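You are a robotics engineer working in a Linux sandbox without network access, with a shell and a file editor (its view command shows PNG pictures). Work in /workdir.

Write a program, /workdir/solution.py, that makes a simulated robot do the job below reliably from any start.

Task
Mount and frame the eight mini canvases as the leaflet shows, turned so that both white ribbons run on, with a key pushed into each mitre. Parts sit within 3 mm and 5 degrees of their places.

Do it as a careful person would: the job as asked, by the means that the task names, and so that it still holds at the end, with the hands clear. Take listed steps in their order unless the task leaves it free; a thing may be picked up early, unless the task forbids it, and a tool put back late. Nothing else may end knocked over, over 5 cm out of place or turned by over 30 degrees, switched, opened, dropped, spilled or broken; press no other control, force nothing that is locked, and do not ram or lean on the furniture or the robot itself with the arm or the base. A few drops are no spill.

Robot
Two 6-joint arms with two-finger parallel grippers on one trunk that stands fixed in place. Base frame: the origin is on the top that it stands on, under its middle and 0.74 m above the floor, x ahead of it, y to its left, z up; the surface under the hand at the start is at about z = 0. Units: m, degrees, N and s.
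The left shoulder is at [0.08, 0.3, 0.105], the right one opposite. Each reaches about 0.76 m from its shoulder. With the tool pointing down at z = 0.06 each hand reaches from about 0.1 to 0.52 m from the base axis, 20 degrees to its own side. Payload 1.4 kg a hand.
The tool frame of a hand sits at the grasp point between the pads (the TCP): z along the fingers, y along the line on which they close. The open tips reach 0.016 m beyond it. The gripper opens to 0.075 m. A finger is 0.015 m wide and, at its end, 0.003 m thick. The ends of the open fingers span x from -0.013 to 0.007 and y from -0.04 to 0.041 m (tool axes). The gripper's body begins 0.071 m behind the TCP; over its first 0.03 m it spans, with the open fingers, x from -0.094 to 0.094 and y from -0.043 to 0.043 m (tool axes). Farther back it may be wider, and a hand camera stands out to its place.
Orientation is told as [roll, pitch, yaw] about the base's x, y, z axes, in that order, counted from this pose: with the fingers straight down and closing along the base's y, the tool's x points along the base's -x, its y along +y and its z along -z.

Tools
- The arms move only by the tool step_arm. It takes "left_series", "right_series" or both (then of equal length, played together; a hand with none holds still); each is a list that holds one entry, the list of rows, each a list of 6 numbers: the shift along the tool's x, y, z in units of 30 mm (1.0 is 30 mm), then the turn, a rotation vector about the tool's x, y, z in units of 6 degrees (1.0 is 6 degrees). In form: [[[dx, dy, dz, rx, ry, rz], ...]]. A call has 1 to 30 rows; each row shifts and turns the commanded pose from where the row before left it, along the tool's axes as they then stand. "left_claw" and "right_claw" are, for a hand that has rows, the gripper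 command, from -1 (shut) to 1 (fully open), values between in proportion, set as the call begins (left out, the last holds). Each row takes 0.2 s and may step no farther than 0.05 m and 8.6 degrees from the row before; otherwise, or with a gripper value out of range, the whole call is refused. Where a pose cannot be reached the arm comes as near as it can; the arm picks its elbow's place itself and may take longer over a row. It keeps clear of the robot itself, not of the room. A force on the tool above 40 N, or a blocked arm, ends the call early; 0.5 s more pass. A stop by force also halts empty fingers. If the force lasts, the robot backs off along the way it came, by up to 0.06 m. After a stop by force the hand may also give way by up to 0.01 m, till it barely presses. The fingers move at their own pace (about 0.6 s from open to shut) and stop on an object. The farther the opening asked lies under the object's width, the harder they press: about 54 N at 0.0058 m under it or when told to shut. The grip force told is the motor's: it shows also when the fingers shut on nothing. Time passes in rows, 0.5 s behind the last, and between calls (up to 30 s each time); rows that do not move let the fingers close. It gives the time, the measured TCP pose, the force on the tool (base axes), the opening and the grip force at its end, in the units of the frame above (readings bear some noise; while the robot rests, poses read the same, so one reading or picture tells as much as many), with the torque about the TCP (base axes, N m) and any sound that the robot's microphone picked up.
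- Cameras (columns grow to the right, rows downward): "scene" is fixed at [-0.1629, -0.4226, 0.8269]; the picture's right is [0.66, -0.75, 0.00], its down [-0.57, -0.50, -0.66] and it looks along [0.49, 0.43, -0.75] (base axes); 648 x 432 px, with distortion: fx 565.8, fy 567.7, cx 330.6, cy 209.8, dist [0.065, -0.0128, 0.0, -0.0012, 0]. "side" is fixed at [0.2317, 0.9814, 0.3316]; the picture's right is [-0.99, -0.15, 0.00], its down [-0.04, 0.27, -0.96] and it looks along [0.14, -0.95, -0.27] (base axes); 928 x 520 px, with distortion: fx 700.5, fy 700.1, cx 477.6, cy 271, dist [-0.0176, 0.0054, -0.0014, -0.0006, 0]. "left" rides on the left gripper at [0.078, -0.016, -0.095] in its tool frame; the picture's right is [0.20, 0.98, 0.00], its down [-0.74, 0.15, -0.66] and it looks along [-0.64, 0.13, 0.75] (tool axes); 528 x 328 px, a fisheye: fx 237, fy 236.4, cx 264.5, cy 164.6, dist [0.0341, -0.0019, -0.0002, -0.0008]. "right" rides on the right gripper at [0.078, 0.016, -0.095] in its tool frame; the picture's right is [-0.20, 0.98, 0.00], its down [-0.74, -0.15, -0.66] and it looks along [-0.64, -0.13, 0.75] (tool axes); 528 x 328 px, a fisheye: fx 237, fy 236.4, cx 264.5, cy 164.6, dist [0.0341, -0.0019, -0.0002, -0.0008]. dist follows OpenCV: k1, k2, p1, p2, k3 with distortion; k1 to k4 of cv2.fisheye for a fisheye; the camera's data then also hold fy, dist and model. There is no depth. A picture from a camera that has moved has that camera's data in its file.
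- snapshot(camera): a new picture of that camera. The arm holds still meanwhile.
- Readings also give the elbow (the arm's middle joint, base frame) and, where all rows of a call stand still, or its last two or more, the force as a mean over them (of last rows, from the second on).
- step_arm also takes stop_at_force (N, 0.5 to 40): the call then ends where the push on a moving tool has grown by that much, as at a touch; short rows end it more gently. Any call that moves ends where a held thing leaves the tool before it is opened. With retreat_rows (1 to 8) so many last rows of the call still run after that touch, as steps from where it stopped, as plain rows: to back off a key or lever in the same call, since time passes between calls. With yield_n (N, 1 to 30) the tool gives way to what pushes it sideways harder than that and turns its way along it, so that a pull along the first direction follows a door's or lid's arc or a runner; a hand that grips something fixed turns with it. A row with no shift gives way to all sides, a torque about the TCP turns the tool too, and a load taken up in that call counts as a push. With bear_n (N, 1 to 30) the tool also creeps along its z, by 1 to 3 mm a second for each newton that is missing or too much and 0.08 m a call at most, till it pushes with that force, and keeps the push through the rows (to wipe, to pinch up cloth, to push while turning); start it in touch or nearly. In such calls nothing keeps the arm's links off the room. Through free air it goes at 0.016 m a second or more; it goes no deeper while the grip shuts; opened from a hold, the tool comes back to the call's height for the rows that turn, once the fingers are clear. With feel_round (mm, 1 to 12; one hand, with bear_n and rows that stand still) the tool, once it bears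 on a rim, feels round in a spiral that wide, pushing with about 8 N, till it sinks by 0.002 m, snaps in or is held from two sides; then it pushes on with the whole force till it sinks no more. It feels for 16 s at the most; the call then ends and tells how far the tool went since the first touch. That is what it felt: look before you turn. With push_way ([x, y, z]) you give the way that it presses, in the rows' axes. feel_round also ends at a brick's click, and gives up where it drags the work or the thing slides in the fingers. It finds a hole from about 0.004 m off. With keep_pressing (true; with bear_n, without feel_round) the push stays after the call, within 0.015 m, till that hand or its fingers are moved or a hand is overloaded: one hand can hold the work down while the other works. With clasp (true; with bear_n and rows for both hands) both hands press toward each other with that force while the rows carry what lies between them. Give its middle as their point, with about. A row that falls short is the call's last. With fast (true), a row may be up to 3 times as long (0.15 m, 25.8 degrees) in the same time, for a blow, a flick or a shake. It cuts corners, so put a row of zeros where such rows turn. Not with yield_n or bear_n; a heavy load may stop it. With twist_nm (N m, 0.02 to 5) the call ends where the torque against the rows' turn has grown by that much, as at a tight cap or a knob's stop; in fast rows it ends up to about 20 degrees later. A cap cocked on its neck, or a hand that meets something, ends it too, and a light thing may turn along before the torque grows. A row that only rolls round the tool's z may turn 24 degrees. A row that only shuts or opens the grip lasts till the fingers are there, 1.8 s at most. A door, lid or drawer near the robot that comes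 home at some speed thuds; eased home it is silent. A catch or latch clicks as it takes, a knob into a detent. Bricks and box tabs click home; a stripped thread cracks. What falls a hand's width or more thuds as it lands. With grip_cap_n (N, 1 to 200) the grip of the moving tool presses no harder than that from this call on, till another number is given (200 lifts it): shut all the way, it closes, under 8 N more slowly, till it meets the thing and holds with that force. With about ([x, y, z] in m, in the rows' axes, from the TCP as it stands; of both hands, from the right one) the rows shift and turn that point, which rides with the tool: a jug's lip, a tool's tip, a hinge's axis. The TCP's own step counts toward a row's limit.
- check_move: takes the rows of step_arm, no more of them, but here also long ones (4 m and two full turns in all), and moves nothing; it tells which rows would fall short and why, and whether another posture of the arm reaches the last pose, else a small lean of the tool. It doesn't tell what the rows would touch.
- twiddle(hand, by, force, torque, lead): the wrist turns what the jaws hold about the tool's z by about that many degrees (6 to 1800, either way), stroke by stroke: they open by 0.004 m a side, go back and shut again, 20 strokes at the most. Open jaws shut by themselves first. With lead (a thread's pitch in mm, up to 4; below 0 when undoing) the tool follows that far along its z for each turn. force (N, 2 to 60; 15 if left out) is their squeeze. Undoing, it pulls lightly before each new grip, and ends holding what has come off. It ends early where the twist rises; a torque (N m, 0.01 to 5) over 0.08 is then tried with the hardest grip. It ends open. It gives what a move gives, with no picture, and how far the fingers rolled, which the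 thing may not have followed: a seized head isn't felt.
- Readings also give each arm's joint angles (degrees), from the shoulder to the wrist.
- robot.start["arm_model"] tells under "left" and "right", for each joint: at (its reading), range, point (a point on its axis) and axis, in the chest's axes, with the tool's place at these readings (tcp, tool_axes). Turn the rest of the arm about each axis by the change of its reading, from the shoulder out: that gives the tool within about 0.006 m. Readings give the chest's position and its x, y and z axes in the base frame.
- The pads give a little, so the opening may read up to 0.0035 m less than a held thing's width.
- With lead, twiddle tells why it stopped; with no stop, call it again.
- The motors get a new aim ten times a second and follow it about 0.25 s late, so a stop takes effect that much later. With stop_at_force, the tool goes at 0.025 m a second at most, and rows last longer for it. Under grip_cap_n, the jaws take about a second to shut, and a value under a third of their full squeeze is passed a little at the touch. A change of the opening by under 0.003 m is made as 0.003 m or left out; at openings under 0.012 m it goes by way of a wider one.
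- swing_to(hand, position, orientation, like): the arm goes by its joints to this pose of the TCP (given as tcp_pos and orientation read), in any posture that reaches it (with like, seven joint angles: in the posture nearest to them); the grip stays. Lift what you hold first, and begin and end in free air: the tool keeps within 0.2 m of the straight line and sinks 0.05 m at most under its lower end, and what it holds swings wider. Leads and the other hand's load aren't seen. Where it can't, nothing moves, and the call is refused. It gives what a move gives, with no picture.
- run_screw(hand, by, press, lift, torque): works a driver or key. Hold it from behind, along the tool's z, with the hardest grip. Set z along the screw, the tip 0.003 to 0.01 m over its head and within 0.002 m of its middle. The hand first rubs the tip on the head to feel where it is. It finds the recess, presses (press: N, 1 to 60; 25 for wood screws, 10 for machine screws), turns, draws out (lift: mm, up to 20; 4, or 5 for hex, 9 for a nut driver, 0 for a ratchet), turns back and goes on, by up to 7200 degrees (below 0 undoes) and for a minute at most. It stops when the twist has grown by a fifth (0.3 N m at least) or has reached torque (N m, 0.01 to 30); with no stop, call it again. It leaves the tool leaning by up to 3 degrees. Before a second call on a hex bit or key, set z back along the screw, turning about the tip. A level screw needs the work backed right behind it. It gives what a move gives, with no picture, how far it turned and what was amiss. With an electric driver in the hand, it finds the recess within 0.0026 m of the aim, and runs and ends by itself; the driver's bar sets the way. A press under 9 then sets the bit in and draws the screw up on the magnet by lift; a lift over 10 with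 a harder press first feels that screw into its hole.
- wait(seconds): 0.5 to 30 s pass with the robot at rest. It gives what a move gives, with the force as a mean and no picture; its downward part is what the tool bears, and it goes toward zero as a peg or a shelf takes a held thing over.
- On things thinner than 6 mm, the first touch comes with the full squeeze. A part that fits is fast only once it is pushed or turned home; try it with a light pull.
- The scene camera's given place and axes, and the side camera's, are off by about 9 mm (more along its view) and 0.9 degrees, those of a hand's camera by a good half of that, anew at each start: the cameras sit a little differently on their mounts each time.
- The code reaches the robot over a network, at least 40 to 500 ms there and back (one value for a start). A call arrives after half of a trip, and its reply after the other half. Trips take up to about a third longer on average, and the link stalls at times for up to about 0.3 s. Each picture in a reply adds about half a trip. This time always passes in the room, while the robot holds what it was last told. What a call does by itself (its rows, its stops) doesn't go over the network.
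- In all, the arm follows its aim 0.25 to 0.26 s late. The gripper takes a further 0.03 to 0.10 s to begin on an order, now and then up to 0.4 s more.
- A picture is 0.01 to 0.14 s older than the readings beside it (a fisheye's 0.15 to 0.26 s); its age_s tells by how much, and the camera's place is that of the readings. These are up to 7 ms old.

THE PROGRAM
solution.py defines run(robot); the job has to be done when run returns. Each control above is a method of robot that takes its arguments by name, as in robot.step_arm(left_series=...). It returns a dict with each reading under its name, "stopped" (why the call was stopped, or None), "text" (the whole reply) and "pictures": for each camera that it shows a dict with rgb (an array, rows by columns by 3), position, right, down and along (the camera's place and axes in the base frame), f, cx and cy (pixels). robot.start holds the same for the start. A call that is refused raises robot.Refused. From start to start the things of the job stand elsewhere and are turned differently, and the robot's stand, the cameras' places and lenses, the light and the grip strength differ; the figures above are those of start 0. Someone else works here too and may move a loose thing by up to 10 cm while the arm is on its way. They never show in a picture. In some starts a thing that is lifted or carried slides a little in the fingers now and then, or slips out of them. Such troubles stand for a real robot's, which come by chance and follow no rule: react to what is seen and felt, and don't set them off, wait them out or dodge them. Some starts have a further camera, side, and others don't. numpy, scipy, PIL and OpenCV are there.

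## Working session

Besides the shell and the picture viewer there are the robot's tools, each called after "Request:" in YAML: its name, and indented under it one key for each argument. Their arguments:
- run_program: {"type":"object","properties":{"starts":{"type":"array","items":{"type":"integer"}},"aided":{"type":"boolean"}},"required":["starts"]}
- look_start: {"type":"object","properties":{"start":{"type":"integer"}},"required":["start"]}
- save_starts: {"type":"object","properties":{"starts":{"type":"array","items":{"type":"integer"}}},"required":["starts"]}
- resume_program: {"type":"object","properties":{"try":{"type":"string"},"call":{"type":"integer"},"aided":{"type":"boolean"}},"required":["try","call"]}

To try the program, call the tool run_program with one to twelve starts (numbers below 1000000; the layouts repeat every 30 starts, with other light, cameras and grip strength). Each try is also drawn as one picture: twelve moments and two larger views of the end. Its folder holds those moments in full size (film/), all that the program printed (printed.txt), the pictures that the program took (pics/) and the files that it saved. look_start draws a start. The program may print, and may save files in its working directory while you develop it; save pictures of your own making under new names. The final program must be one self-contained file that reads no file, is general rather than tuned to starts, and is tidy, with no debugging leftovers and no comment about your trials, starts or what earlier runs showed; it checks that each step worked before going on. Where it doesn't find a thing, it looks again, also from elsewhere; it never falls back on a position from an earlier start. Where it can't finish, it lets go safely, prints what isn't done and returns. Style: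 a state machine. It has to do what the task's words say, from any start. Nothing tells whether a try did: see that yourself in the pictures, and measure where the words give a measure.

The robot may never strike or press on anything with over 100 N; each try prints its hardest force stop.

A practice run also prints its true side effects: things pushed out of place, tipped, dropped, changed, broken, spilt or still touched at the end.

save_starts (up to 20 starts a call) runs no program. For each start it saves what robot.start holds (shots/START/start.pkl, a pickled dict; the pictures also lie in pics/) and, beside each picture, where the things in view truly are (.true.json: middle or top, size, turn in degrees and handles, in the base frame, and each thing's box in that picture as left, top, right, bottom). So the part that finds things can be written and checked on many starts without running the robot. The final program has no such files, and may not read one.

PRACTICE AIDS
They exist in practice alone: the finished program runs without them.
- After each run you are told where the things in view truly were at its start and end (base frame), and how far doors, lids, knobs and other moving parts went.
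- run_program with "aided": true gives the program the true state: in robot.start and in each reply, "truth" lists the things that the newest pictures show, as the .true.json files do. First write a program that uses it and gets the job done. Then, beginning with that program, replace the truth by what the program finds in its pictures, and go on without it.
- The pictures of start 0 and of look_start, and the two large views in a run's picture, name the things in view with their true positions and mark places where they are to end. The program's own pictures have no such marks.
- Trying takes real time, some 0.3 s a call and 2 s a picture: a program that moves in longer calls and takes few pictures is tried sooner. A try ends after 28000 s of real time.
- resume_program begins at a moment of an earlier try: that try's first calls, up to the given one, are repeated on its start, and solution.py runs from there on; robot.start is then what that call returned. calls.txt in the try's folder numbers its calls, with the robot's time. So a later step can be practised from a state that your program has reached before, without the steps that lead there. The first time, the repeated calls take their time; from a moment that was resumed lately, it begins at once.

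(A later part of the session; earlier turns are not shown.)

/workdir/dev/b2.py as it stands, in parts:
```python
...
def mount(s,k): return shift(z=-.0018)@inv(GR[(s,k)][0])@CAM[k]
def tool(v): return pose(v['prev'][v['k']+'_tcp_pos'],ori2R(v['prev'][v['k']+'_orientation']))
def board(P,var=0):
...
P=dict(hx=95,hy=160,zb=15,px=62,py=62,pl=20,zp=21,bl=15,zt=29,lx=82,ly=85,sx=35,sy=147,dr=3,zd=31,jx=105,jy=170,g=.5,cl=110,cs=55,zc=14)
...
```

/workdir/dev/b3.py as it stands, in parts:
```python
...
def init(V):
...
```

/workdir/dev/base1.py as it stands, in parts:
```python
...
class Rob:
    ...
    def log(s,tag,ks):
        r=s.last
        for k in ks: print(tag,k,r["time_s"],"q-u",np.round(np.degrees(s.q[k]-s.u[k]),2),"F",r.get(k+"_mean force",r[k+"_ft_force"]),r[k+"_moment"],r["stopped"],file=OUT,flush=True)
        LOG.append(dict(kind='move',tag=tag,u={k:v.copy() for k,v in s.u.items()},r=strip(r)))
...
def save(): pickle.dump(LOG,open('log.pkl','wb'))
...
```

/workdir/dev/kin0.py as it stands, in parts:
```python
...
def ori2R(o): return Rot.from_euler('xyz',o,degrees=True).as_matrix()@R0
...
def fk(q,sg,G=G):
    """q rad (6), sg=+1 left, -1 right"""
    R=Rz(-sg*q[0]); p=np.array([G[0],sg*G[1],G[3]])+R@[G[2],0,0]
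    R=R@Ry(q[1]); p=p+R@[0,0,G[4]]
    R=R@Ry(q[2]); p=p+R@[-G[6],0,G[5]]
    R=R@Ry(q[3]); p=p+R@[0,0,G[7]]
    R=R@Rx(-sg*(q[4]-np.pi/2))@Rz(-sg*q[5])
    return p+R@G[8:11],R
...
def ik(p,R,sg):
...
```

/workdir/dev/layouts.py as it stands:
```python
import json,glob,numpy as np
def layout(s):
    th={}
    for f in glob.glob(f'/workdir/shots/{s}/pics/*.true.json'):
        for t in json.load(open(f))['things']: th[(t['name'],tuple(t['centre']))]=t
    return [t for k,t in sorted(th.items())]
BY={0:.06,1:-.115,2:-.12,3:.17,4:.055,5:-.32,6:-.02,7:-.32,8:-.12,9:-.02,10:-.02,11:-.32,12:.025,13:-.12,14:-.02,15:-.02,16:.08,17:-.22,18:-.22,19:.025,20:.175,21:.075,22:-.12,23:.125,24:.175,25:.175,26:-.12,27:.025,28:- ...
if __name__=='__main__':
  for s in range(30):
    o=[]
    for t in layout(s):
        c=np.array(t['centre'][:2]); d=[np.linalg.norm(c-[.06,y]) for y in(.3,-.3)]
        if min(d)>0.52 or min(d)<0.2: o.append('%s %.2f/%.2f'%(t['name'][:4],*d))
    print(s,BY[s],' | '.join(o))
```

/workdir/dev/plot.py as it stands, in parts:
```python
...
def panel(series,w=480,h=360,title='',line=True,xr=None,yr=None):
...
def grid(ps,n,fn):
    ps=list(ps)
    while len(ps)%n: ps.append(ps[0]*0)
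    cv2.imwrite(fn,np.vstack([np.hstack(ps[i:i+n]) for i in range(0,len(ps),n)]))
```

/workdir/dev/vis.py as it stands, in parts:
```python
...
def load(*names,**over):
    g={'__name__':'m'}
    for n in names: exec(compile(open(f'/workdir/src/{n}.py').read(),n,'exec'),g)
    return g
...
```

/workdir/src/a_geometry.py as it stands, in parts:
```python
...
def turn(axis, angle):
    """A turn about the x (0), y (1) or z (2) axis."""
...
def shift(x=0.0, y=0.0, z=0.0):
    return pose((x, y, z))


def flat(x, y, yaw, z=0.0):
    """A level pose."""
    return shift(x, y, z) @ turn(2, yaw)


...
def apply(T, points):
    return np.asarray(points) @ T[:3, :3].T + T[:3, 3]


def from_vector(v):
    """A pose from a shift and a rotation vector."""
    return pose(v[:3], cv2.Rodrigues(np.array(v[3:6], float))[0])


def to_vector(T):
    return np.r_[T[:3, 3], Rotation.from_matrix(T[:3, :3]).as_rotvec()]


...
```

View /workdir/v/a.png

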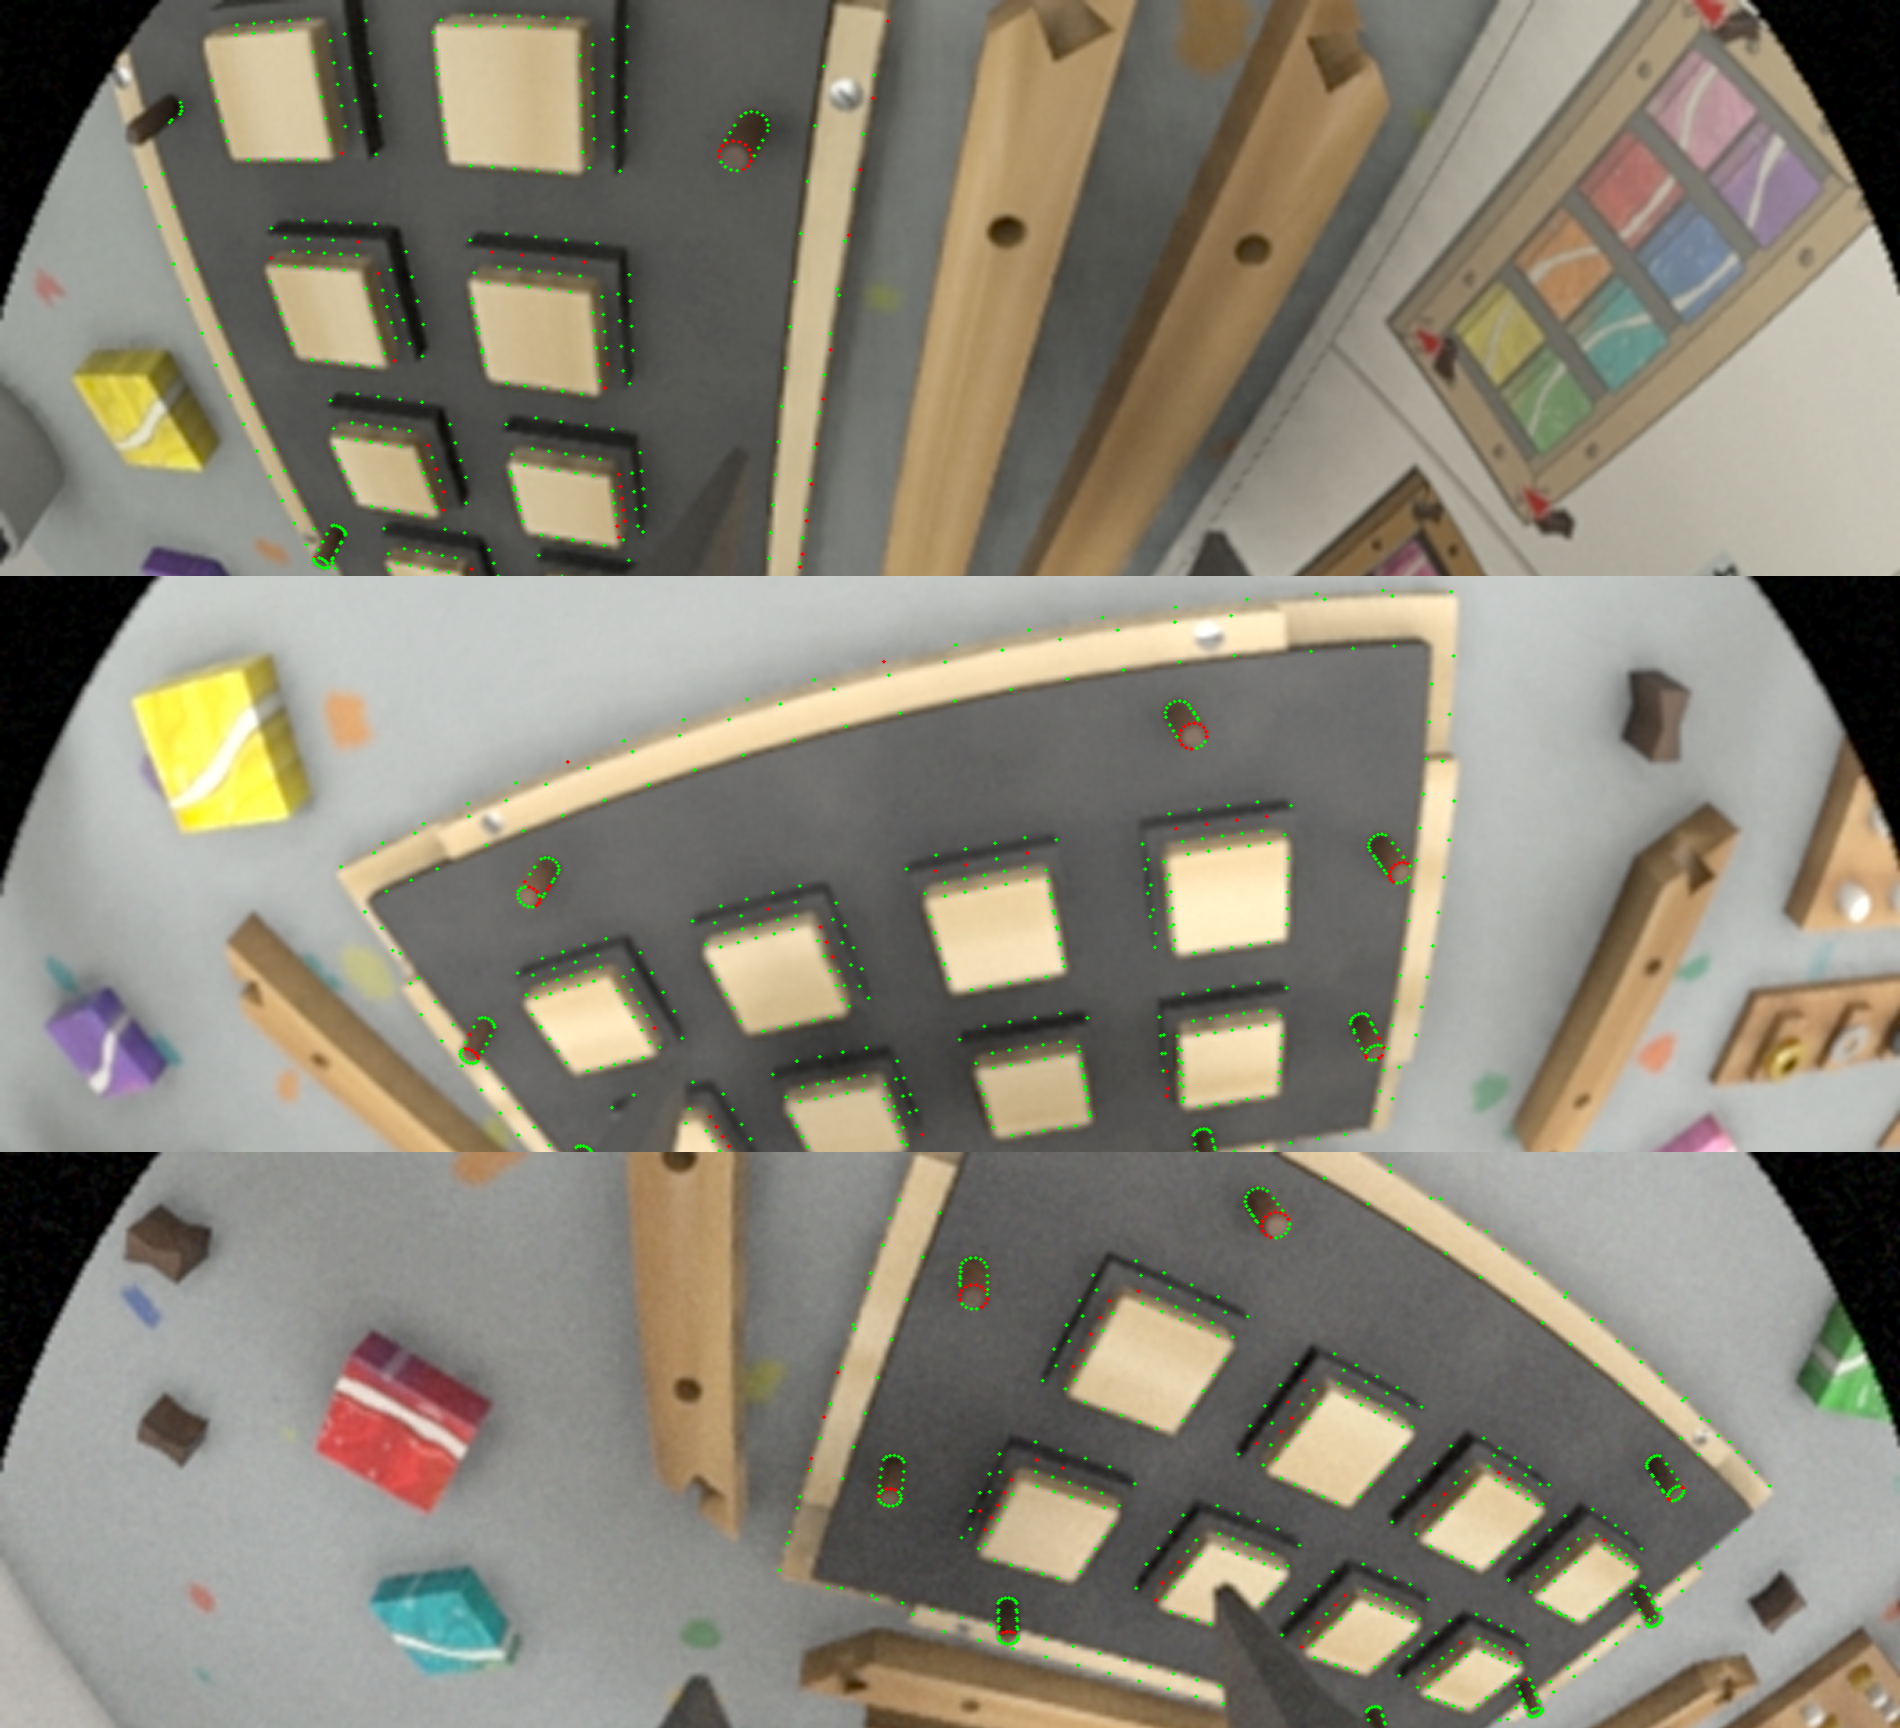

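```bash
cd /workdir && cat > dev/b4.py <<'E'
from b3 import *
P.update(hx=95.1,px=65,py=65,pl=20.8,zp=23.5,bl=16.45,zt=30.6,lx=82.1,ly=90,sx=35,sy=147.1,dr=3.5,zd=31,jx=106.2,jy=171.1,cl=120,cs=60,zc=14)
obs,groups=init(V); B=board(P,1); R=[]
for o,v in zip(obs,V):
    T,T0,C=groups[o['g']]; f=Fit(o['pic'],B,T0,C,o['others'],start=T,reaches=(2,1.5))
    k=v['k']
    R.append(dict(s=v['s'],k=k,u=v['u'],tool=tool(v),cam=inv(f.pose)@o['pic'].pose,share=f.share,cov=f.covariance,mount=mount(v['s'],k),F=v['prev'].get(k+'_mean force'),M=v['prev'][k+'_moment']))
pickle.dump(R,open('dev/poses.pkl','wb'))
print(np.sort([r['share'] for r in R])[:20]); print(np.median([np.sqrt(np.diag(r['cov'])) for r in R],0)*np.r_[[1e3]*3,[1/DEG]*3])
E
time python dev/b4.py
cat > dev/e1.py <<'E'
from ba import *
from kin0 import fk,ik
import plot
R=pickle.load(open('dev/poses.pkl','rb'))
BYS={0:.06,15:-.02,25:.175,29:-.32,1:-.12,12:.025}
for s in BYS:
  for k,sg in(('left',1),('right',-1)):
    X=[r for r in R if r['s']==s and r['k']==k and r['share']>.7]
    if not X: continue
    D=[]
    for r in X:
        q=ik(r['tool'][:3,3],r['tool'][:3,:3],sg); T=flat(.32,BYS[s],0)@r['cam']@inv(r['mount'])
        D.append(ik(T[:3,3],T[:3,:3],sg)-q)
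    D=np.degrees(D); print(s,k,len(X),D.mean(0),D.std(0))
E
python dev/e1.py; cat dev/plot.py
```

```text
[0.74 0.75 0.75 0.75 0.75 0.76 0.76 0.76 0.77 0.77 0.78 0.78 0.79 0.79 0.79 0.79 0.8  0.8  0.8  0.81]
[0.09 0.13 0.15 0.07 0.09 0.04]
0 left 26 [ 1.64  4.27 -4.33  2.6   0.37 -2.72] [0.95 0.87 1.73 1.27 0.36 0.83]
0 right 26 [-0.09 -5.33  5.66 -4.08  0.88  2.29] [1.39 0.82 2.39 1.58 0.72 1.33]
15 left 26 [-0.8  -0.15 -0.03  1.25  1.23  0.83] [0.29 0.49 0.64 0.37 0.25 0.31]
15 right 26 [-1.28  4.03 -3.83  4.93 -0.63 -1.63] [0.99 0.64 1.61 1.22 0.25 0.97]
25 left 26 [ 0.65  0.25 -0.59  0.51  1.17 -1.27] [0.22 0.3  0.38 0.34 0.45 0.16]
25 right 26 [-0.12 -0.57  0.84 -0.4  -0.84  0.47] [0.28 0.31 0.33 0.32 0.2  0.18]
29 right 26 [ 0.84 -2.43  1.44 -1.81 -0.6   1.43] [1.28 0.72 0.79 0.66 0.72 1.28]
1 left 26 [ 0.3  -1.41  1.45 -0.89  0.69 -0.81] [0.31 0.13 0.49 0.31 0.26 0.28]
1 right 26 [ 1.24  0.67 -0.92  0.66  2.04  2.75] [0.37 0.58 0.76 0.45 0.46 0.4 ]
12 left 26 [ 1.38 -1.65  1.18 -1.62  1.92  2.84] [0.46 0.35 0.44 0.37 0.35 0.43]
12 right 26 [ 0.63 -0.36  0.05 -0.15  0.98 -0.35] [0.21 0.28 0.31 0.24 0.17 0.2 ]
import numpy as np,cv2
COL=[(200,0,0),(0,150,0),(0,0,220),(200,0,200),(0,150,200),(100,100,0),(0,0,0),(120,120,120)]
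def panel(series,w=480,h=360,title='',line=True,xr=None,yr=None):
    im=np.full((h,w,3),255,np.uint8)
    X=np.concatenate([s[0] for s in series]); Y=np.concatenate([s[1] for s in series])
    x0,x1=xr or (X.min(),X.max()+1e-9); y0,y1=yr or (Y.min(),Y.max()+1e-9)
    f=lambda x,y:(int(40+(x-x0)/(x1-x0)*(w-50)),int(h-20-(y-y0)/(y1-y0)*(h-40)))
    for a,b,ax in((x0,x1,0),(y0,y1,1)):
        st=10**np.floor(np.log10((b-a)/2.5)); st*= 5 if (b-a)/st>20 else 2 if (b-a)/st>10 else 1
        for v in np.arange(np.ceil(a/st)*st,b,st):
            p,q=(f(v,y0),f(v,y1)) if ax==0 else (f(x0,v),f(x1,v))
            cv2.line(im,p,q,(225,225,225)); cv2.putText(im,'%g'%round(v,6),(p[0]-8,h-5) if ax==0 else (2,p[1]+3),0,0.35,(0,0,0))
    for i,s in enumerate(series):
        pts=[f(x,y) for x,y in zip(s[0],s[1])]
        for j,p in enumerate(pts):
            cv2.circle(im,p,2,COL[i%8],-1)
            if line and j: cv2.line(im,pts[j-1],p,COL[i%8],1,cv2.LINE_AA)
    cv2.putText(im,title,(45,14),0,0.5,(0,0,0)); return im
def grid(ps,n,fn):
    ps=list(ps)
    while len(ps)%n: ps.append(ps[0]*0)
    cv2.imwrite(fn,np.vstack([np.hstack(ps[i:i+n]) for i in range(0,len(ps),n)]))
real	0m48.681s
user	0m47.757s
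sys	0m2.657s
```

```bash
cd /workdir && cat > dev/e2.py <<'E'
from ba import *
from kin0 import fk,ik
from scipy.optimize import least_squares
R=pickle.load(open('dev/poses.pkl','rb'))
BYS={0:.06,15:-.02,25:.175,29:-.32,1:-.12,12:.025}
def frames(q,sg):
    T=shift(.06,.3*sg,.105); F=[]
    for pre,ax,a in((np.eye(4),2,-sg*q[0]),(shift(x=.02),1,q[1]),(shift(z=.264),1,q[2]),(shift(-.06,0,.245),1,q[3]),(shift(z=.074),0,-sg*(q[4]-np.pi/2)),(np.eye(4),2,-sg*q[5])):
        T=T@pre@turn(ax,a); F.append(T)
    return F,T@shift(.044,0,.1663)
AX=[2,1,1,1,0,2]
def torq(q,sg):
    F,T=frames(q,sg); S=np.array([-sg,1,1,1,-sg,-sg])
    ms=[(1,apply(F[1],(0,0,.13)),1.2),(2,apply(F[2],(-.05,0,.12)),1.),(3,apply(F[3],(0,0,.06)),.45),(4,F[4][:3,3],.4),(5,apply(T,(-.035,0,-.09)),.8)]
    return np.array([sum(S[j]*F[j][:3,AX[j]]@np.cross(c-F[j][:3,3],(0,0,-9.81*m)) for l,c,m in ms if l>=j) for j in range(6)])
def fit(X,sg,s,use):
    qs=[ik(r['tool'][:3,3],r['tool'][:3,:3],sg) for r in X]; ts=[torq(q,sg) for q in qs]; qm=np.mean(qs,0)
    blocks=dict(off=np.full(6,5*DEG),board=np.array([.01,.01,1e-5,1e-5,1e-5,.01]),mount=np.r_[[.0005]*3,[.3*DEG]*3],tool=np.r_[[.01]*3,[5*DEG]*3],base=np.r_[1e-5,1e-5,.005,.02,.02,1e-5],comp=np.full(6,1*DEG),back=np.full(6,1*DEG),fric=np.full(6,.5),scale=np.full(6,.05))
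    names=[n for n in blocks if n in use]; sd=np.concatenate([blocks[n] for n in names])
    def un(x):
        d={n:np.zeros(6) for n in blocks}; d.update({n:(x*sd)[6*i:6*i+6] for i,n in enumerate(names)}); return d
    def res(x,raw=False):
        d=un(x); o=[]
        for r,q,t in zip(X,qs,ts):
            T=from_vector(d['base'])@frames(q+d['off']+d['comp']*t+d['back']*np.tanh(t/.05)+d['fric']*(r['u']-q)+d['scale']*(q-qm),sg)[1]@from_vector(d['tool'])
            M=flat(.32,BYS[s],0)@from_vector(d['board'])@r['cam']@from_vector(d['mount'])@inv(r['mount'])
            o.append(np.r_[M[:3,3]-T[:3,3],to_vector(M@inv(T))[3:]]/np.r_[[MM]*3,[DEG]*3])
        o=np.array(o)
        return o if raw else np.r_[(o/[.5,.5,.5,.15,.15,.15]).ravel(),x]
    x=least_squares(res,np.zeros(len(sd)),method='lm',max_nfev=6*len(sd)).x
    return un(x),res(x,True)
if __name__=='__main__':
  for use in (['off','board','mount'],['off','board','mount','tool'],['off','board','mount','tool','base','comp','back','fric']):
    print(use)
    for s in BYS:
      for k,sg in(('left',1),('right',-1)):
        X=[r for r in R if r['s']==s and r['k']==k and r['share']>.7]
        if not X: continue
        d,r=fit(X,sg,s,use); print(s,k,'res',r.std(0),' '.join('%s %s'%(n,d[n]*(np.r_[[1e3]*3,[1/DEG]*3] if n in('board','tool','base','mount') else 1 if n in('fric','scale') else 1/DEG)) for n in use if n!='mount'))
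E
time python dev/e2.py
```

```text
['off', 'board', 'mount']
0 left res [1.03 0.84 1.08 0.28 0.19 0.29] off [-0.28 -0.16  0.82  2.23  0.06 -4.6 ] board [-11.81  19.2    0.    -0.     0.    -0.13]
0 right res [0.82 1.04 1.   0.35 0.31 0.2 ] off [ 0.21 -0.1  -0.14 -3.36  0.83  2.64] board [15.92 15.07 -0.    0.    0.    0.1 ]
15 left res [0.76 0.65 0.52 0.11 0.24 0.15] off [ 0.17 -0.36  0.5   1.02  1.45  1.99] board [-3.97 -4.07  0.   -0.    0.    0.14]
15 right res [1.11 0.99 0.97 0.33 0.2  0.19] off [-0.27 -0.08  1.25  4.17 -0.64 -0.08] board [-19.84  -4.95   0.     0.     0.    -0.24]
25 left res [0.65 0.67 0.91 0.33 0.2  0.18] off [ 0.24 -0.22  0.07  0.61  0.96 -1.63] board [-2.5   2.49  0.   -0.    0.   -0.02]
25 right res [0.85 1.18 0.99 0.23 0.22 0.22] off [-0.56 -0.33  0.7  -0.24 -0.76  0.21] board [ 1.06 -2.09  0.    0.    0.    0.07]
29 right res [0.45 0.65 0.58 0.26 0.16 0.17] off [-0.35 -0.31 -0.04 -2.46 -1.02  0.23] board [10.71 -4.48 -0.   -0.    0.    0.06]
1 left res [0.67 0.9  0.88 0.16 0.21 0.2 ] off [ 0.05  0.07 -0.25 -0.5   0.6  -1.09] board [ 5.17 -3.39 -0.   -0.    0.   -0.07]
1 right res [0.57 0.61 0.66 0.39 0.23 0.17] off [ 0.54 -0.38  0.54  0.75  1.76  2.23] board [-4.82 -5.34  0.    0.    0.    0.02]
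12 left res [0.39 0.49 0.6  0.19 0.14 0.16] off [ 0.52 -0.44  0.12 -1.6   1.6   1.81] board [ 7.01  0.96 -0.   -0.    0.   -0.12]
12 right res [0.61 0.85 0.55 0.11 0.18 0.2 ] off [ 0.22 -0.39  0.44 -0.24  0.76 -0.62] board [ 0.18 -1.77  0.    0.    0.    0.03]
['off', 'board', 'mount', 'tool']
0 left res [0.97 0.84 1.11 0.28 0.19 0.29] off [-0.25 -0.2   1.18  1.9   0.06 -2.47] board [-11.92  19.2    0.    -0.     0.    -0.13] tool [-0.96  1.36 -2.49  0.03 -0.15  2.21]
0 right res [0.82 0.97 1.02 0.35 0.31 0.2 ] off [ 0.22 -0.12  0.23 -3.69  0.84  1.33] board [15.77 14.77  0.    0.    0.    0.1 ] tool [-0.88  1.07 -3.59  0.24 -0.33  1.12]
15 left res [0.73 0.65 0.53 0.11 0.24 0.15] off [ 0.15 -0.39  0.69  0.86  1.45  1.03] board [-4.01 -3.97  0.   -0.    0.    0.13] tool [-1.16 -1.   -1.65  0.02 -0.08 -0.84]
15 right res [1.07 0.97 0.99 0.33 0.2  0.19] off [-0.27 -0.11  1.58  3.88 -0.65 -0.17] board [-19.85  -5.11   0.     0.     0.    -0.24] tool [-0.97  0.46 -3.04  0.28 -0.18 -0.26]
25 left res [0.63 0.67 0.92 0.33 0.2  0.18] off [ 0.26 -0.23  0.21  0.48  0.96 -0.91] board [-2.54  2.44  0.   -0.    0.   -0.01] tool [-0.57  0.78 -1.45 -0.24 -0.35  0.76]
25 right res [0.83 1.18 0.98 0.23 0.22 0.22] off [-0.56 -0.32  0.92 -0.47 -0.75  0.1 ] board [ 1.19 -2.27  0.    0.    0.    0.07] tool [ 0.24  1.2  -2.1  -0.28 -0.25 -0.13]
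29 right res [0.43 0.61 0.59 0.26 0.16 0.17] off [-0.32 -0.35  0.29 -2.75 -1.02  0.12] board [10.46 -4.39 -0.   -0.    0.    0.06] tool [-0.94  0.02 -3.07  0.06 -0.4   0.12]
1 left res [0.67 0.9  0.88 0.16 0.21 0.2 ] off [ 0.03  0.06 -0.15 -0.59  0.6  -0.6 ] board [ 5.29 -3.36 -0.   -0.    0.   -0.08] tool [-0.99  0.33 -0.65  0.04 -0.15  0.54]
1 right res [0.55 0.58 0.67 0.39 0.23 0.17] off [ 0.53 -0.42  0.84  0.5   1.76  1.07] board [-4.85 -5.43  0.    0.    0.    0.02] tool [-1.31  1.01 -2.7   0.33 -0.4   0.87]
12 left res [0.39 0.46 0.6  0.19 0.14 0.16] off [ 0.5  -0.46  0.33 -1.79  1.6   0.96] board [ 7.01  1.12  0.   -0.    0.   -0.12] tool [-0.98 -0.22 -1.87 -0.06 -0.18 -0.92]
12 right res [0.62 0.8  0.57 0.11 0.18 0.2 ] off [ 0.21 -0.41  0.71 -0.48  0.75 -0.41] board [ 0.04 -1.93  0.    0.    0.    0.03] tool [-0.97  0.1  -2.46  0.17 -0.12 -0.43]
['off', 'board', 'mount', 'tool', 'base', 'comp', 'back', 'fric']
0 left res [0.25 0.34 0.3  0.07 0.1  0.06] off [-0.44  0.31  0.57  2.39 -0.86 -2.53] board [-15.72  17.98   0.    -0.     0.    -0.07] tool [-1.12  1.68 -1.59  0.05 -0.18  2.21] base [ 0.   -0.   -5.01  0.17 -1.38 -0.  ] comp [0.   0.06 0.   0.53 0.31 0.  ] back [0.   0.01 0.02 0.07 0.14 0.05] fric [-0.37 -0.08 -0.02 -0.04 -0.14 -0.2 ]
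0 right res [0.63 0.53 0.45 0.11 0.17 0.07] off [ 0.14 -0.35 -0.35 -3.37  0.28  1.39] board [11.8  14.5   0.   -0.    0.    0.03] tool [-0.99  0.77 -2.43  0.13 -0.24  1.24] base [-0.   -0.   -2.85  0.09 -1.15 -0.  ] comp [ 0.    0.09  0.11 -0.05  0.23  0.01] back [ 0.   -0.01 -0.01  0.1   0.03  0.13] fric [-0.37 -0.03 -0.04 -0.07 -0.15 -0.13]
15 left res [0.32 0.25 0.28 0.05 0.11 0.06] off [ 0.12 -0.51  0.18  1.28  1.24  1.01] board [-5.19 -3.41  0.    0.    0.    0.15] tool [-1.06 -0.61 -0.82  0.03 -0.14 -0.89] base [ 0.    0.   -2.05 -0.05 -0.4  -0.  ] comp [ 0.    0.05 -0.    0.27  0.14  0.01] back [ 0.   -0.02  0.01  0.14  0.11  0.13] fric [-0.43 -0.07 -0.03 -0.03 -0.13 -0.08]
15 right res [0.41 0.43 0.36 0.08 0.09 0.08] off [-0.3  -0.16  1.02  4.7  -1.12 -0.12] board [-23.11  -4.38   0.     0.     0.    -0.29] tool [-1.48 -0.09 -1.67  0.13 -0.14 -0.1 ] base [ 0.    0.   -5.74  0.   -0.99  0.  ] comp [ 0.    0.08 -0.08  0.64  0.76  0.01] back [ 0.   -0.01  0.04  0.1   0.01  0.13] fric [-0.41 -0.1  -0.03 -0.06 -0.16 -0.11]
25 left res [0.31 0.3  0.43 0.09 0.12 0.12] off [ 0.16  0.24  0.49  0.35  0.63 -0.95] board [-5.8   2.53  0.   -0.    0.    0.  ] tool [-0.51  0.63 -0.69 -0.06 -0.27  0.83] base [ 0.   -0.   -0.92 -0.02 -1.18 -0.  ] comp [ 0.    0.06 -0.02  0.34  0.93  0.01] back [ 0.    0.01  0.02  0.08 -0.04  0.22] fric [-0.35 -0.08 -0.03 -0.05 -0.15 -0.06]
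25 right res [0.48 0.54 0.51 0.09 0.16 0.09] off [-0.72 -0.34  1.1   0.07 -1.78  0.15] board [-2.52 -0.72  0.   -0.    0.   -0.04] tool [-0.62  0.59 -0.51 -0.1  -0.31  0.04] base [ 0.    0.   -3.24 -0.09 -1.16 -0.  ] comp [ 0.    0.06 -0.08  0.4  -0.12  0.02] back [ 0.   -0.01  0.04 -0.22  0.14  0.34] fric [-0.31 -0.05 -0.04 -0.03 -0.13 -0.1 ]
29 right res [0.22 0.3  0.23 0.06 0.08 0.06] off [-0.25  0.2   1.03 -3.1  -0.87  0.18] board [ 8.45 -4.45 -0.   -0.    0.    0.06] tool [-0.87  0.08 -1.41  0.09 -0.1   0.16] base [-0.    0.    1.37  0.18 -1.05 -0.  ] comp [ 0.    0.03 -0.08  0.27  0.53  0.01] back [0.   0.01 0.04 0.06 0.   0.15] fric [-0.37 -0.01 -0.01 -0.04 -0.16 -0.03]
1 left res [0.4  0.41 0.27 0.07 0.11 0.08] off [-0.12  0.06 -0.68 -0.76  0.03 -0.54] board [ 1.9  -3.02  0.    0.    0.   -0.  ] tool [-1.5   0.56 -1.17  0.08 -0.08  0.43] base [-0.    0.   -1.97 -0.13 -1.05  0.  ] comp [0.   0.05 0.16 0.18 0.81 0.02] back [ 0.    0.   -0.03  0.    0.    0.29] fric [-0.39 -0.05 -0.05 -0.04 -0.14 -0.12]
1 right res [0.25 0.39 0.36 0.09 0.14 0.06] off [0.55 0.12 0.85 0.95 1.56 1.12] board [-8.01 -5.84  0.   -0.    0.    0.  ] tool [-0.95  0.92 -1.38  0.18 -0.15  0.94] base [ 0.    0.   -2.55  0.33 -1.25  0.  ] comp [ 0.    0.06 -0.12  0.42  0.48 -0.01] back [ 0.    0.    0.03  0.1   0.05 -0.23] fric [-0.32 -0.08 -0.03 -0.04 -0.12 -0.08]
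12 left res [0.27 0.28 0.23 0.06 0.08 0.08] off [ 0.36 -0.29  0.42 -1.74  1.28  0.98] board [ 5.74  0.68 -0.   -0.    0.   -0.1 ] tool [-0.95 -0.47  0.24  0.06 -0.23 -0.9 ] base [-0.   -0.    0.29  0.   -0.67  0.  ] comp [ 0.    0.05 -0.05  0.41  0.7   0.02] back [ 0.   -0.01  0.02 -0.01  0.07  0.43] fric [-0.34 -0.05 -0.04 -0.04 -0.08 -0.07]
12 right res [0.19 0.27 0.22 0.08 0.08 0.06] off [ 0.19 -0.77  0.52 -0.17  0.56 -0.39] board [-1.66 -2.29  0.   -0.    0.    0.  ] tool [-0.97 -0.3  -2.51  0.1  -0.09 -0.33] base [ 0.    0.   -3.16  0.01 -0.37  0.  ] comp [ 0.    0.06 -0.03  0.16  0.24  0.  ] back [ 0.   -0.03  0.02  0.14  0.06  0.05] fric [-0.42 -0.09 -0.05 -0.05 -0.14 -0.11]
real	0m23.973s
user	0m24.121s
sys	0m0.028s
```

```bash
cd /workdir && cat > dev/e3.py <<'E'
from e2 import *
import plot
D=[]
for s in BYS:
    L=pickle.load(open(f'runs/006_start{s}/log.pkl','rb')); pu=None
    for e in L:
        if e['kind']!='move': continue
        if e['tag']=='view' and pu is not None:
            for k,sg in(('left',1),('right',-1)):
                du=e['u'][k]-pu[k]
                if abs(du).max()<1e-6 or k+'_mean force' not in e['r']: continue
                q=ik(np.array(e['r'][k+'_tcp_pos']),ori2R(e['r'][k+'_orientation']),sg) if 0 else np.radians(np.delete(e['r'][k+'_joint angles'],2))
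                n=max(np.ceil(np.abs(du/DEG).max()/4),np.ceil(np.linalg.norm(fk(e['u'][k],sg)[0]-fk(pu[k],sg)[0])/.03*1.2))
                D.append(np.r_[s,sg,du/DEG,(e['u'][k]-q)/DEG,torq(q,sg),n,q/DEG])
        pu=e['u']
D=np.array(D); np.save('dev/lag.npy',D)
ps=[]
arms=sorted({(a,b) for a,b in D[:,:2]})[:8]
for j in range(6):
    ps.append(plot.panel([((d:=D[(D[:,0]==a)&(D[:,1]==b)])[:,2+j].clip(-40,40),d[:,8+j]) for a,b in arms],640,420,'J%d lag vs move'%(j+1),line=False))
for j in (1,2,3):
    ps.append(plot.panel([((d:=D[(D[:,0]==a)&(D[:,1]==b)&(abs(D[:,2+j])>4)])[:,14+j],d[:,8+j]) for a,b in arms],640,420,'J%d lag vs torque'%(j+1),line=False))
plot.grid(ps,3,'v/a.png')
for a,b in sorted({(a,b) for a,b in D[:,:2]}):
    o=''
    for j in range(6):
        d=D[(D[:,0]==a)&(D[:,1]==b)&(abs(D[:,2+j])>4)]; A=np.c_[np.sign(d[:,2+j]),np.ones(len(d))]; c=np.linalg.lstsq(A,d[:,8+j],rcond=None)[0]
        o+=' | %.2f %+.2f ±%.2f'%(*c,(d[:,8+j]-A@c).std())
    print(a,b,o)
E
python dev/e3.py
```

```text
0.0 -1.0  | 0.23 -0.04 ±0.17 | 1.34 +0.19 ±0.33 | 1.44 -0.42 ±0.34 | 1.33 +0.13 ±0.27 | 1.19 -0.13 ±0.12 | 0.94 +0.00 ±0.15
0.0 1.0  | 0.48 +0.05 ±0.18 | 1.23 -0.25 ±0.31 | 1.18 -0.06 ±0.29 | 1.37 -0.03 ±0.14 | 0.85 +0.05 ±0.16 | 0.76 +0.07 ±0.17
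1.0 -1.0  | 0.46 +0.03 ±0.21 | 1.14 +0.06 ±0.19 | 1.16 -0.15 ±0.26 | 1.18 -0.21 ±0.26 | 1.01 -0.11 ±0.15 | 0.96 +0.11 ±0.24
1.0 1.0  | 0.40 -0.08 ±0.18 | 1.27 -0.06 ±0.35 | 1.09 -0.24 ±0.39 | 1.34 -0.02 ±0.28 | 1.05 -0.03 ±0.16 | 1.05 -0.14 ±0.16
12.0 -1.0  | 0.35 -0.13 ±0.13 | 1.02 +0.18 ±0.28 | 1.24 -0.66 ±0.25 | 1.37 +0.35 ±0.21 | 0.84 -0.15 ±0.13 | 1.00 +0.04 ±0.17
12.0 1.0  | 0.33 +0.08 ±0.16 | 1.22 +0.03 ±0.27 | 1.26 -0.47 ±0.21 | 1.43 +0.17 ±0.15 | 1.24 +0.11 ±0.16 | 0.81 +0.15 ±0.15
15.0 -1.0  | 0.37 -0.22 ±0.21 | 1.25 -0.06 ±0.24 | 1.23 -0.27 ±0.23 | 1.34 +0.08 ±0.18 | 1.00 -0.21 ±0.17 | 0.90 -0.19 ±0.17
15.0 1.0  | 0.36 +0.07 ±0.13 | 1.35 -0.15 ±0.20 | 1.09 +0.06 ±0.15 | 1.13 -0.34 ±0.15 | 1.17 +0.03 ±0.13 | 0.94 +0.18 ±0.13
25.0 -1.0  | 0.46 -0.07 ±0.21 | 1.21 -0.19 ±0.31 | 0.89 +0.06 ±0.56 | 1.31 -0.09 ±0.33 | 1.16 -0.04 ±0.11 | 0.72 -0.07 ±0.22
25.0 1.0  | 0.27 +0.19 ±0.24 | 0.85 +0.21 ±0.35 | 1.16 -0.33 ±0.39 | 0.92 +0.10 ±0.32 | 1.16 +0.08 ±0.10 | 0.73 +0.16 ±0.26
29.0 -1.0  | 0.44 -0.12 ±0.12 | 0.91 +0.02 ±0.22 | 1.15 -0.14 ±0.20 | 1.29 -0.05 ±0.17 | 0.93 -0.14 ±0.12 | 0.87 -0.17 ±0.15
```

View /workdir/v/a.png

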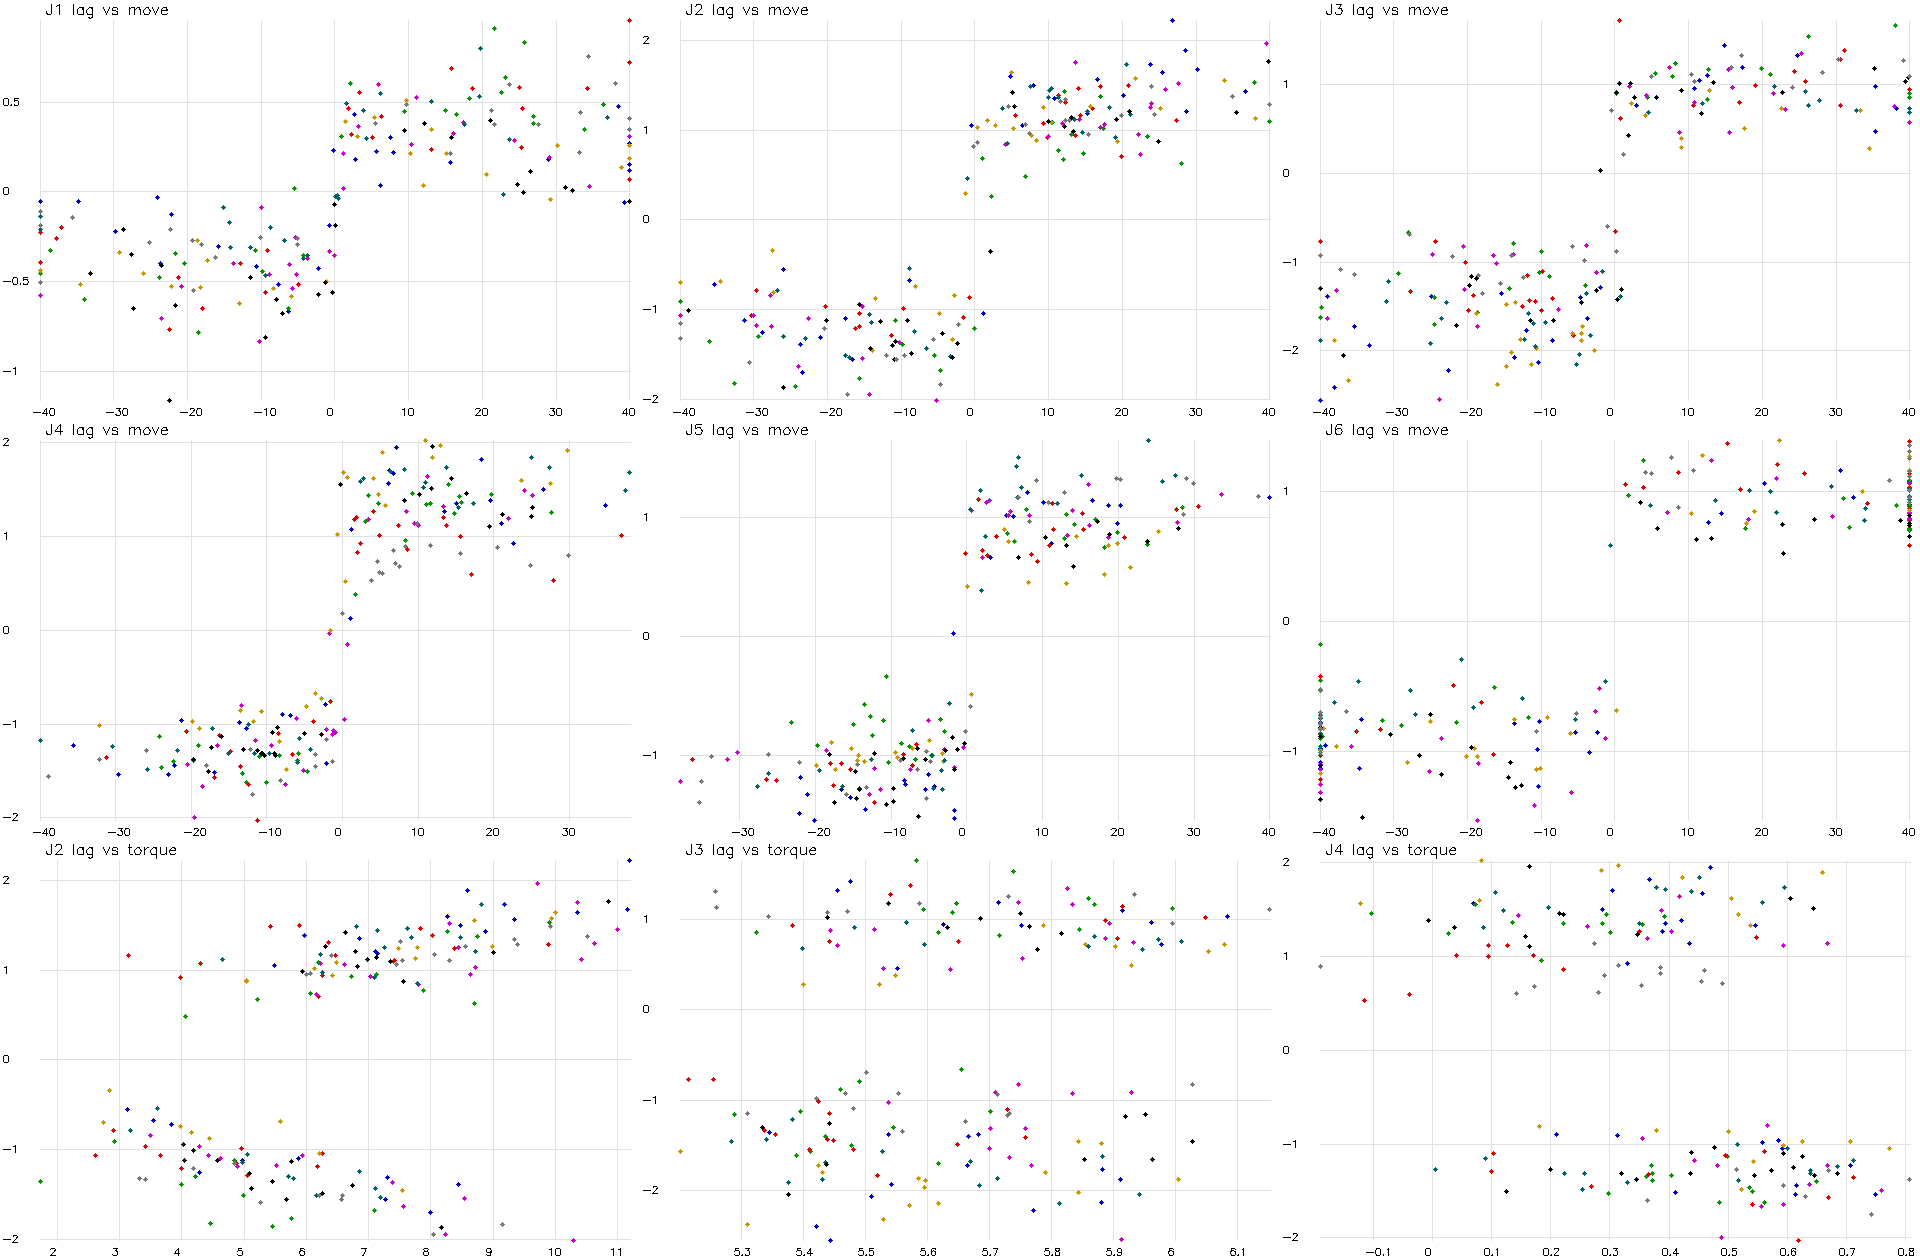

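```bash
cd /workdir && python - <<'E'
import sys; sys.path.insert(0,'dev')
from layouts import *
for s in (0,29):
    for t in layout(s): print(t)
E
```

```text
{'name': 'blue mini canvas', 'centre': [0.509, 0.438, 0.008], 'size': [0.05, 0.05, 0.016], 'yaw': 137.0, 'tilt': 0, 'foot_top_z': [0.0, 0.016], 'box': [357, 165, 395, 204]}
{'name': 'bow-tie key', 'centre': [0.135, 0.239, 0.009], 'size': [0.024, 0.013, 0.018], 'yaw': 74.0, 'tilt': 0, 'foot_top_z': [0.0, 0.018]}
{'name': 'bow-tie key', 'centre': [0.315, -0.219, 0.009], 'size': [0.024, 0.013, 0.018], 'yaw': 162.0, 'tilt': 0, 'foot_top_z': [0.0, 0.018]}
{'name': 'bow-tie key', 'centre': [0.341, 0.359, 0.009], 'size': [0.024, 0.013, 0.018], 'yaw': -68.0, 'tilt': 0, 'foot_top_z': [0.0, 0.018], 'box': [341, 27, 377, 54]}
{'name': 'bow-tie key', 'centre': [0.389, -0.239, 0.009], 'size': [0.024, 0.013, 0.018], 'yaw': -100.0, 'tilt': 0, 'foot_top_z': [0.0, 0.018]}
{'name': 'green mini canvas', 'centre': [0.106, 0.154, 0.008], 'size': [0.05, 0.05, 0.016], 'yaw': -177.0, 'tilt': 0, 'foot_top_z': [0.0, 0.016]}
{'name': 'long frame bar', 'centre': [0.466, 0.063, 0.01], 'size': [0.32, 0.026, 0.02], 'yaw': -87.0, 'tilt': 0, 'foot_top_z': [0.0, 0.02], 'box': [10, 94, 196, 154]}
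{'name': 'long frame bar', 'centre': [0.517, 0.075, 0.01], 'size': [0.32, 0.026, 0.02], 'yaw': 90.0, 'tilt': 0, 'foot_top_z': [0.0, 0.02], 'box': [18, 130, 210, 184]}
{'name': 'orange mini canvas', 'centre': [0.262, 0.376, 0.008], 'size': [0.05, 0.05, 0.016], 'yaw': 166.0, 'tilt': 0, 'foot_top_z': [0.0, 0.016], 'box': [339, -89, 457, 16]}
{'name': 'pink mini canvas', 'centre': [0.418, 0.377, 0.008], 'size': [0.05, 0.05, 0.016], 'yaw': 86.0, 'tilt': 0, 'foot_top_z': [0.0, 0.016], 'box': [320, 87, 387, 148]}
{'name': 'purple mini canvas', 'centre': [0.103, -0.103, 0.008], 'size': [0.05, 0.05, 0.016], 'yaw': -1.0, 'tilt': 0, 'foot_top_z': [0.0, 0.016]}
{'name': 'red mini canvas', 'centre': [0.14, -0.215, 0.008], 'size': [0.05, 0.05, 0.016], 'yaw': -164.0, 'tilt': 0, 'foot_top_z': [0.0, 0.016]}
{'name': 'short frame bar', 'centre': [0.299, 0.274, 0.01], 'size': [0.19, 0.026, 0.02], 'yaw': 179.0, 'tilt': 0, 'foot_top_z': [0.0, 0.02], 'box': [234, -113, 324, 83]}
{'name': 'short frame bar', 'centre': [0.347, -0.147, 0.01], 'size': [0.19, 0.026, 0.02], 'yaw': 11.0, 'tilt': 0, 'foot_top_z': [0.0, 0.02], 'box': [-11, 76, 7, 111]}
{'name': 'teal mini canvas', 'centre': [0.501, -0.318, 0.008], 'size': [0.05, 0.05, 0.016], 'yaw': 8.0, 'tilt': 0, 'foot_top_z': [0.0, 0.016]}
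{'name': 'yellow mini canvas', 'centre': [0.153, 0.035, 0.008], 'size': [0.05, 0.05, 0.016], 'yaw': 5.0, 'tilt': 0, 'foot_top_z': [0.0, 0.016]}
{'name': 'blue mini canvas', 'centre': [0.472, -0.131, 0.008], 'size': [0.05, 0.05, 0.016], 'yaw': 15.0, 'tilt': 0, 'foot_top_z': [0.0, 0.016], 'box': [-14, 101, 2, 134]}
{'name': 'bow-tie key', 'centre': [0.205, -0.668, 0.009], 'size': [0.024, 0.013, 0.018], 'yaw': -57.0, 'tilt': 0, 'foot_top_z': [0.0, 0.018]}
{'name': 'bow-tie key', 'centre': [0.457, -0.066, 0.009], 'size': [0.024, 0.013, 0.018], 'yaw': 150.0, 'tilt': 0, 'foot_top_z': [0.0, 0.018], 'box': [-9, 97, 9, 124]}
{'name': 'bow-tie key', 'centre': [0.563, -0.656, 0.009], 'size': [0.024, 0.013, 0.018], 'yaw': 52.0, 'tilt': 0, 'foot_top_z': [0.0, 0.018]}
{'name': 'bow-tie key', 'centre': [0.598, -0.064, 0.009], 'size': [0.024, 0.013, 0.018], 'yaw': -98.0, 'tilt': 0, 'foot_top_z': [0.0, 0.018], 'box': [25, 176, 43, 193]}
{'name': 'green mini canvas', 'centre': [0.111, -0.065, 0.008], 'size': [0.05, 0.05, 0.016], 'yaw': -73.0, 'tilt': 0, 'foot_top_z': [0.0, 0.016]}
{'name': 'long frame bar', 'centre': [0.459, -0.395, 0.01], 'size': [0.32, 0.026, 0.02], 'yaw': -89.0, 'tilt': 0, 'foot_top_z': [0.0, 0.02]}
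{'name': 'long frame bar', 'centre': [0.509, -0.345, 0.01], 'size': [0.32, 0.026, 0.02], 'yaw': 90.0, 'tilt': 0, 'foot_top_z': [0.0, 0.02]}
{'name': 'orange mini canvas', 'centre': [0.393, -0.035, 0.008], 'size': [0.05, 0.05, 0.016], 'yaw': 108.0, 'tilt': 0, 'foot_top_z': [0.0, 0.016], 'box': [-9, 25, 32, 94]}
{'name': 'pink mini canvas', 'centre': [0.486, 0.022, 0.008], 'size': [0.05, 0.05, 0.016], 'yaw': 0.0, 'tilt': 0, 'foot_top_z': [0.0, 0.016], 'box': [20, 105, 68, 155]}
{'name': 'purple mini canvas', 'centre': [0.647, -0.652, 0.008], 'size': [0.05, 0.05, 0.016], 'yaw': 85.0, 'tilt': 0, 'foot_top_z': [0.0, 0.016]}
{'name': 'red mini canvas', 'centre': [0.282, -0.624, 0.008], 'size': [0.05, 0.05, 0.016], 'yaw': 38.0, 'tilt': 0, 'foot_top_z': [0.0, 0.016]}
{'name': 'short frame bar', 'centre': [0.107, -0.559, 0.01], 'size': [0.19, 0.026, 0.02], 'yaw': -58.0, 'tilt': 0, 'foot_top_z': [0.0, 0.02]}
{'name': 'short frame bar', 'centre': [0.151, -0.216, 0.01], 'size': [0.19, 0.026, 0.02], 'yaw': -83.0, 'tilt': 0, 'foot_top_z': [0.0, 0.02]}
{'name': 'teal mini canvas', 'centre': [0.373, -0.541, 0.008], 'size': [0.05, 0.05, 0.016], 'yaw': -119.0, 'tilt': 0, 'foot_top_z': [0.0, 0.016]}
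{'name': 'yellow mini canvas', 'centre': [0.407, -0.665, 0.008], 'size': [0.05, 0.05, 0.016], 'yaw': -45.0, 'tilt': 0, 'foot_top_z': [0.0, 0.016]}
```

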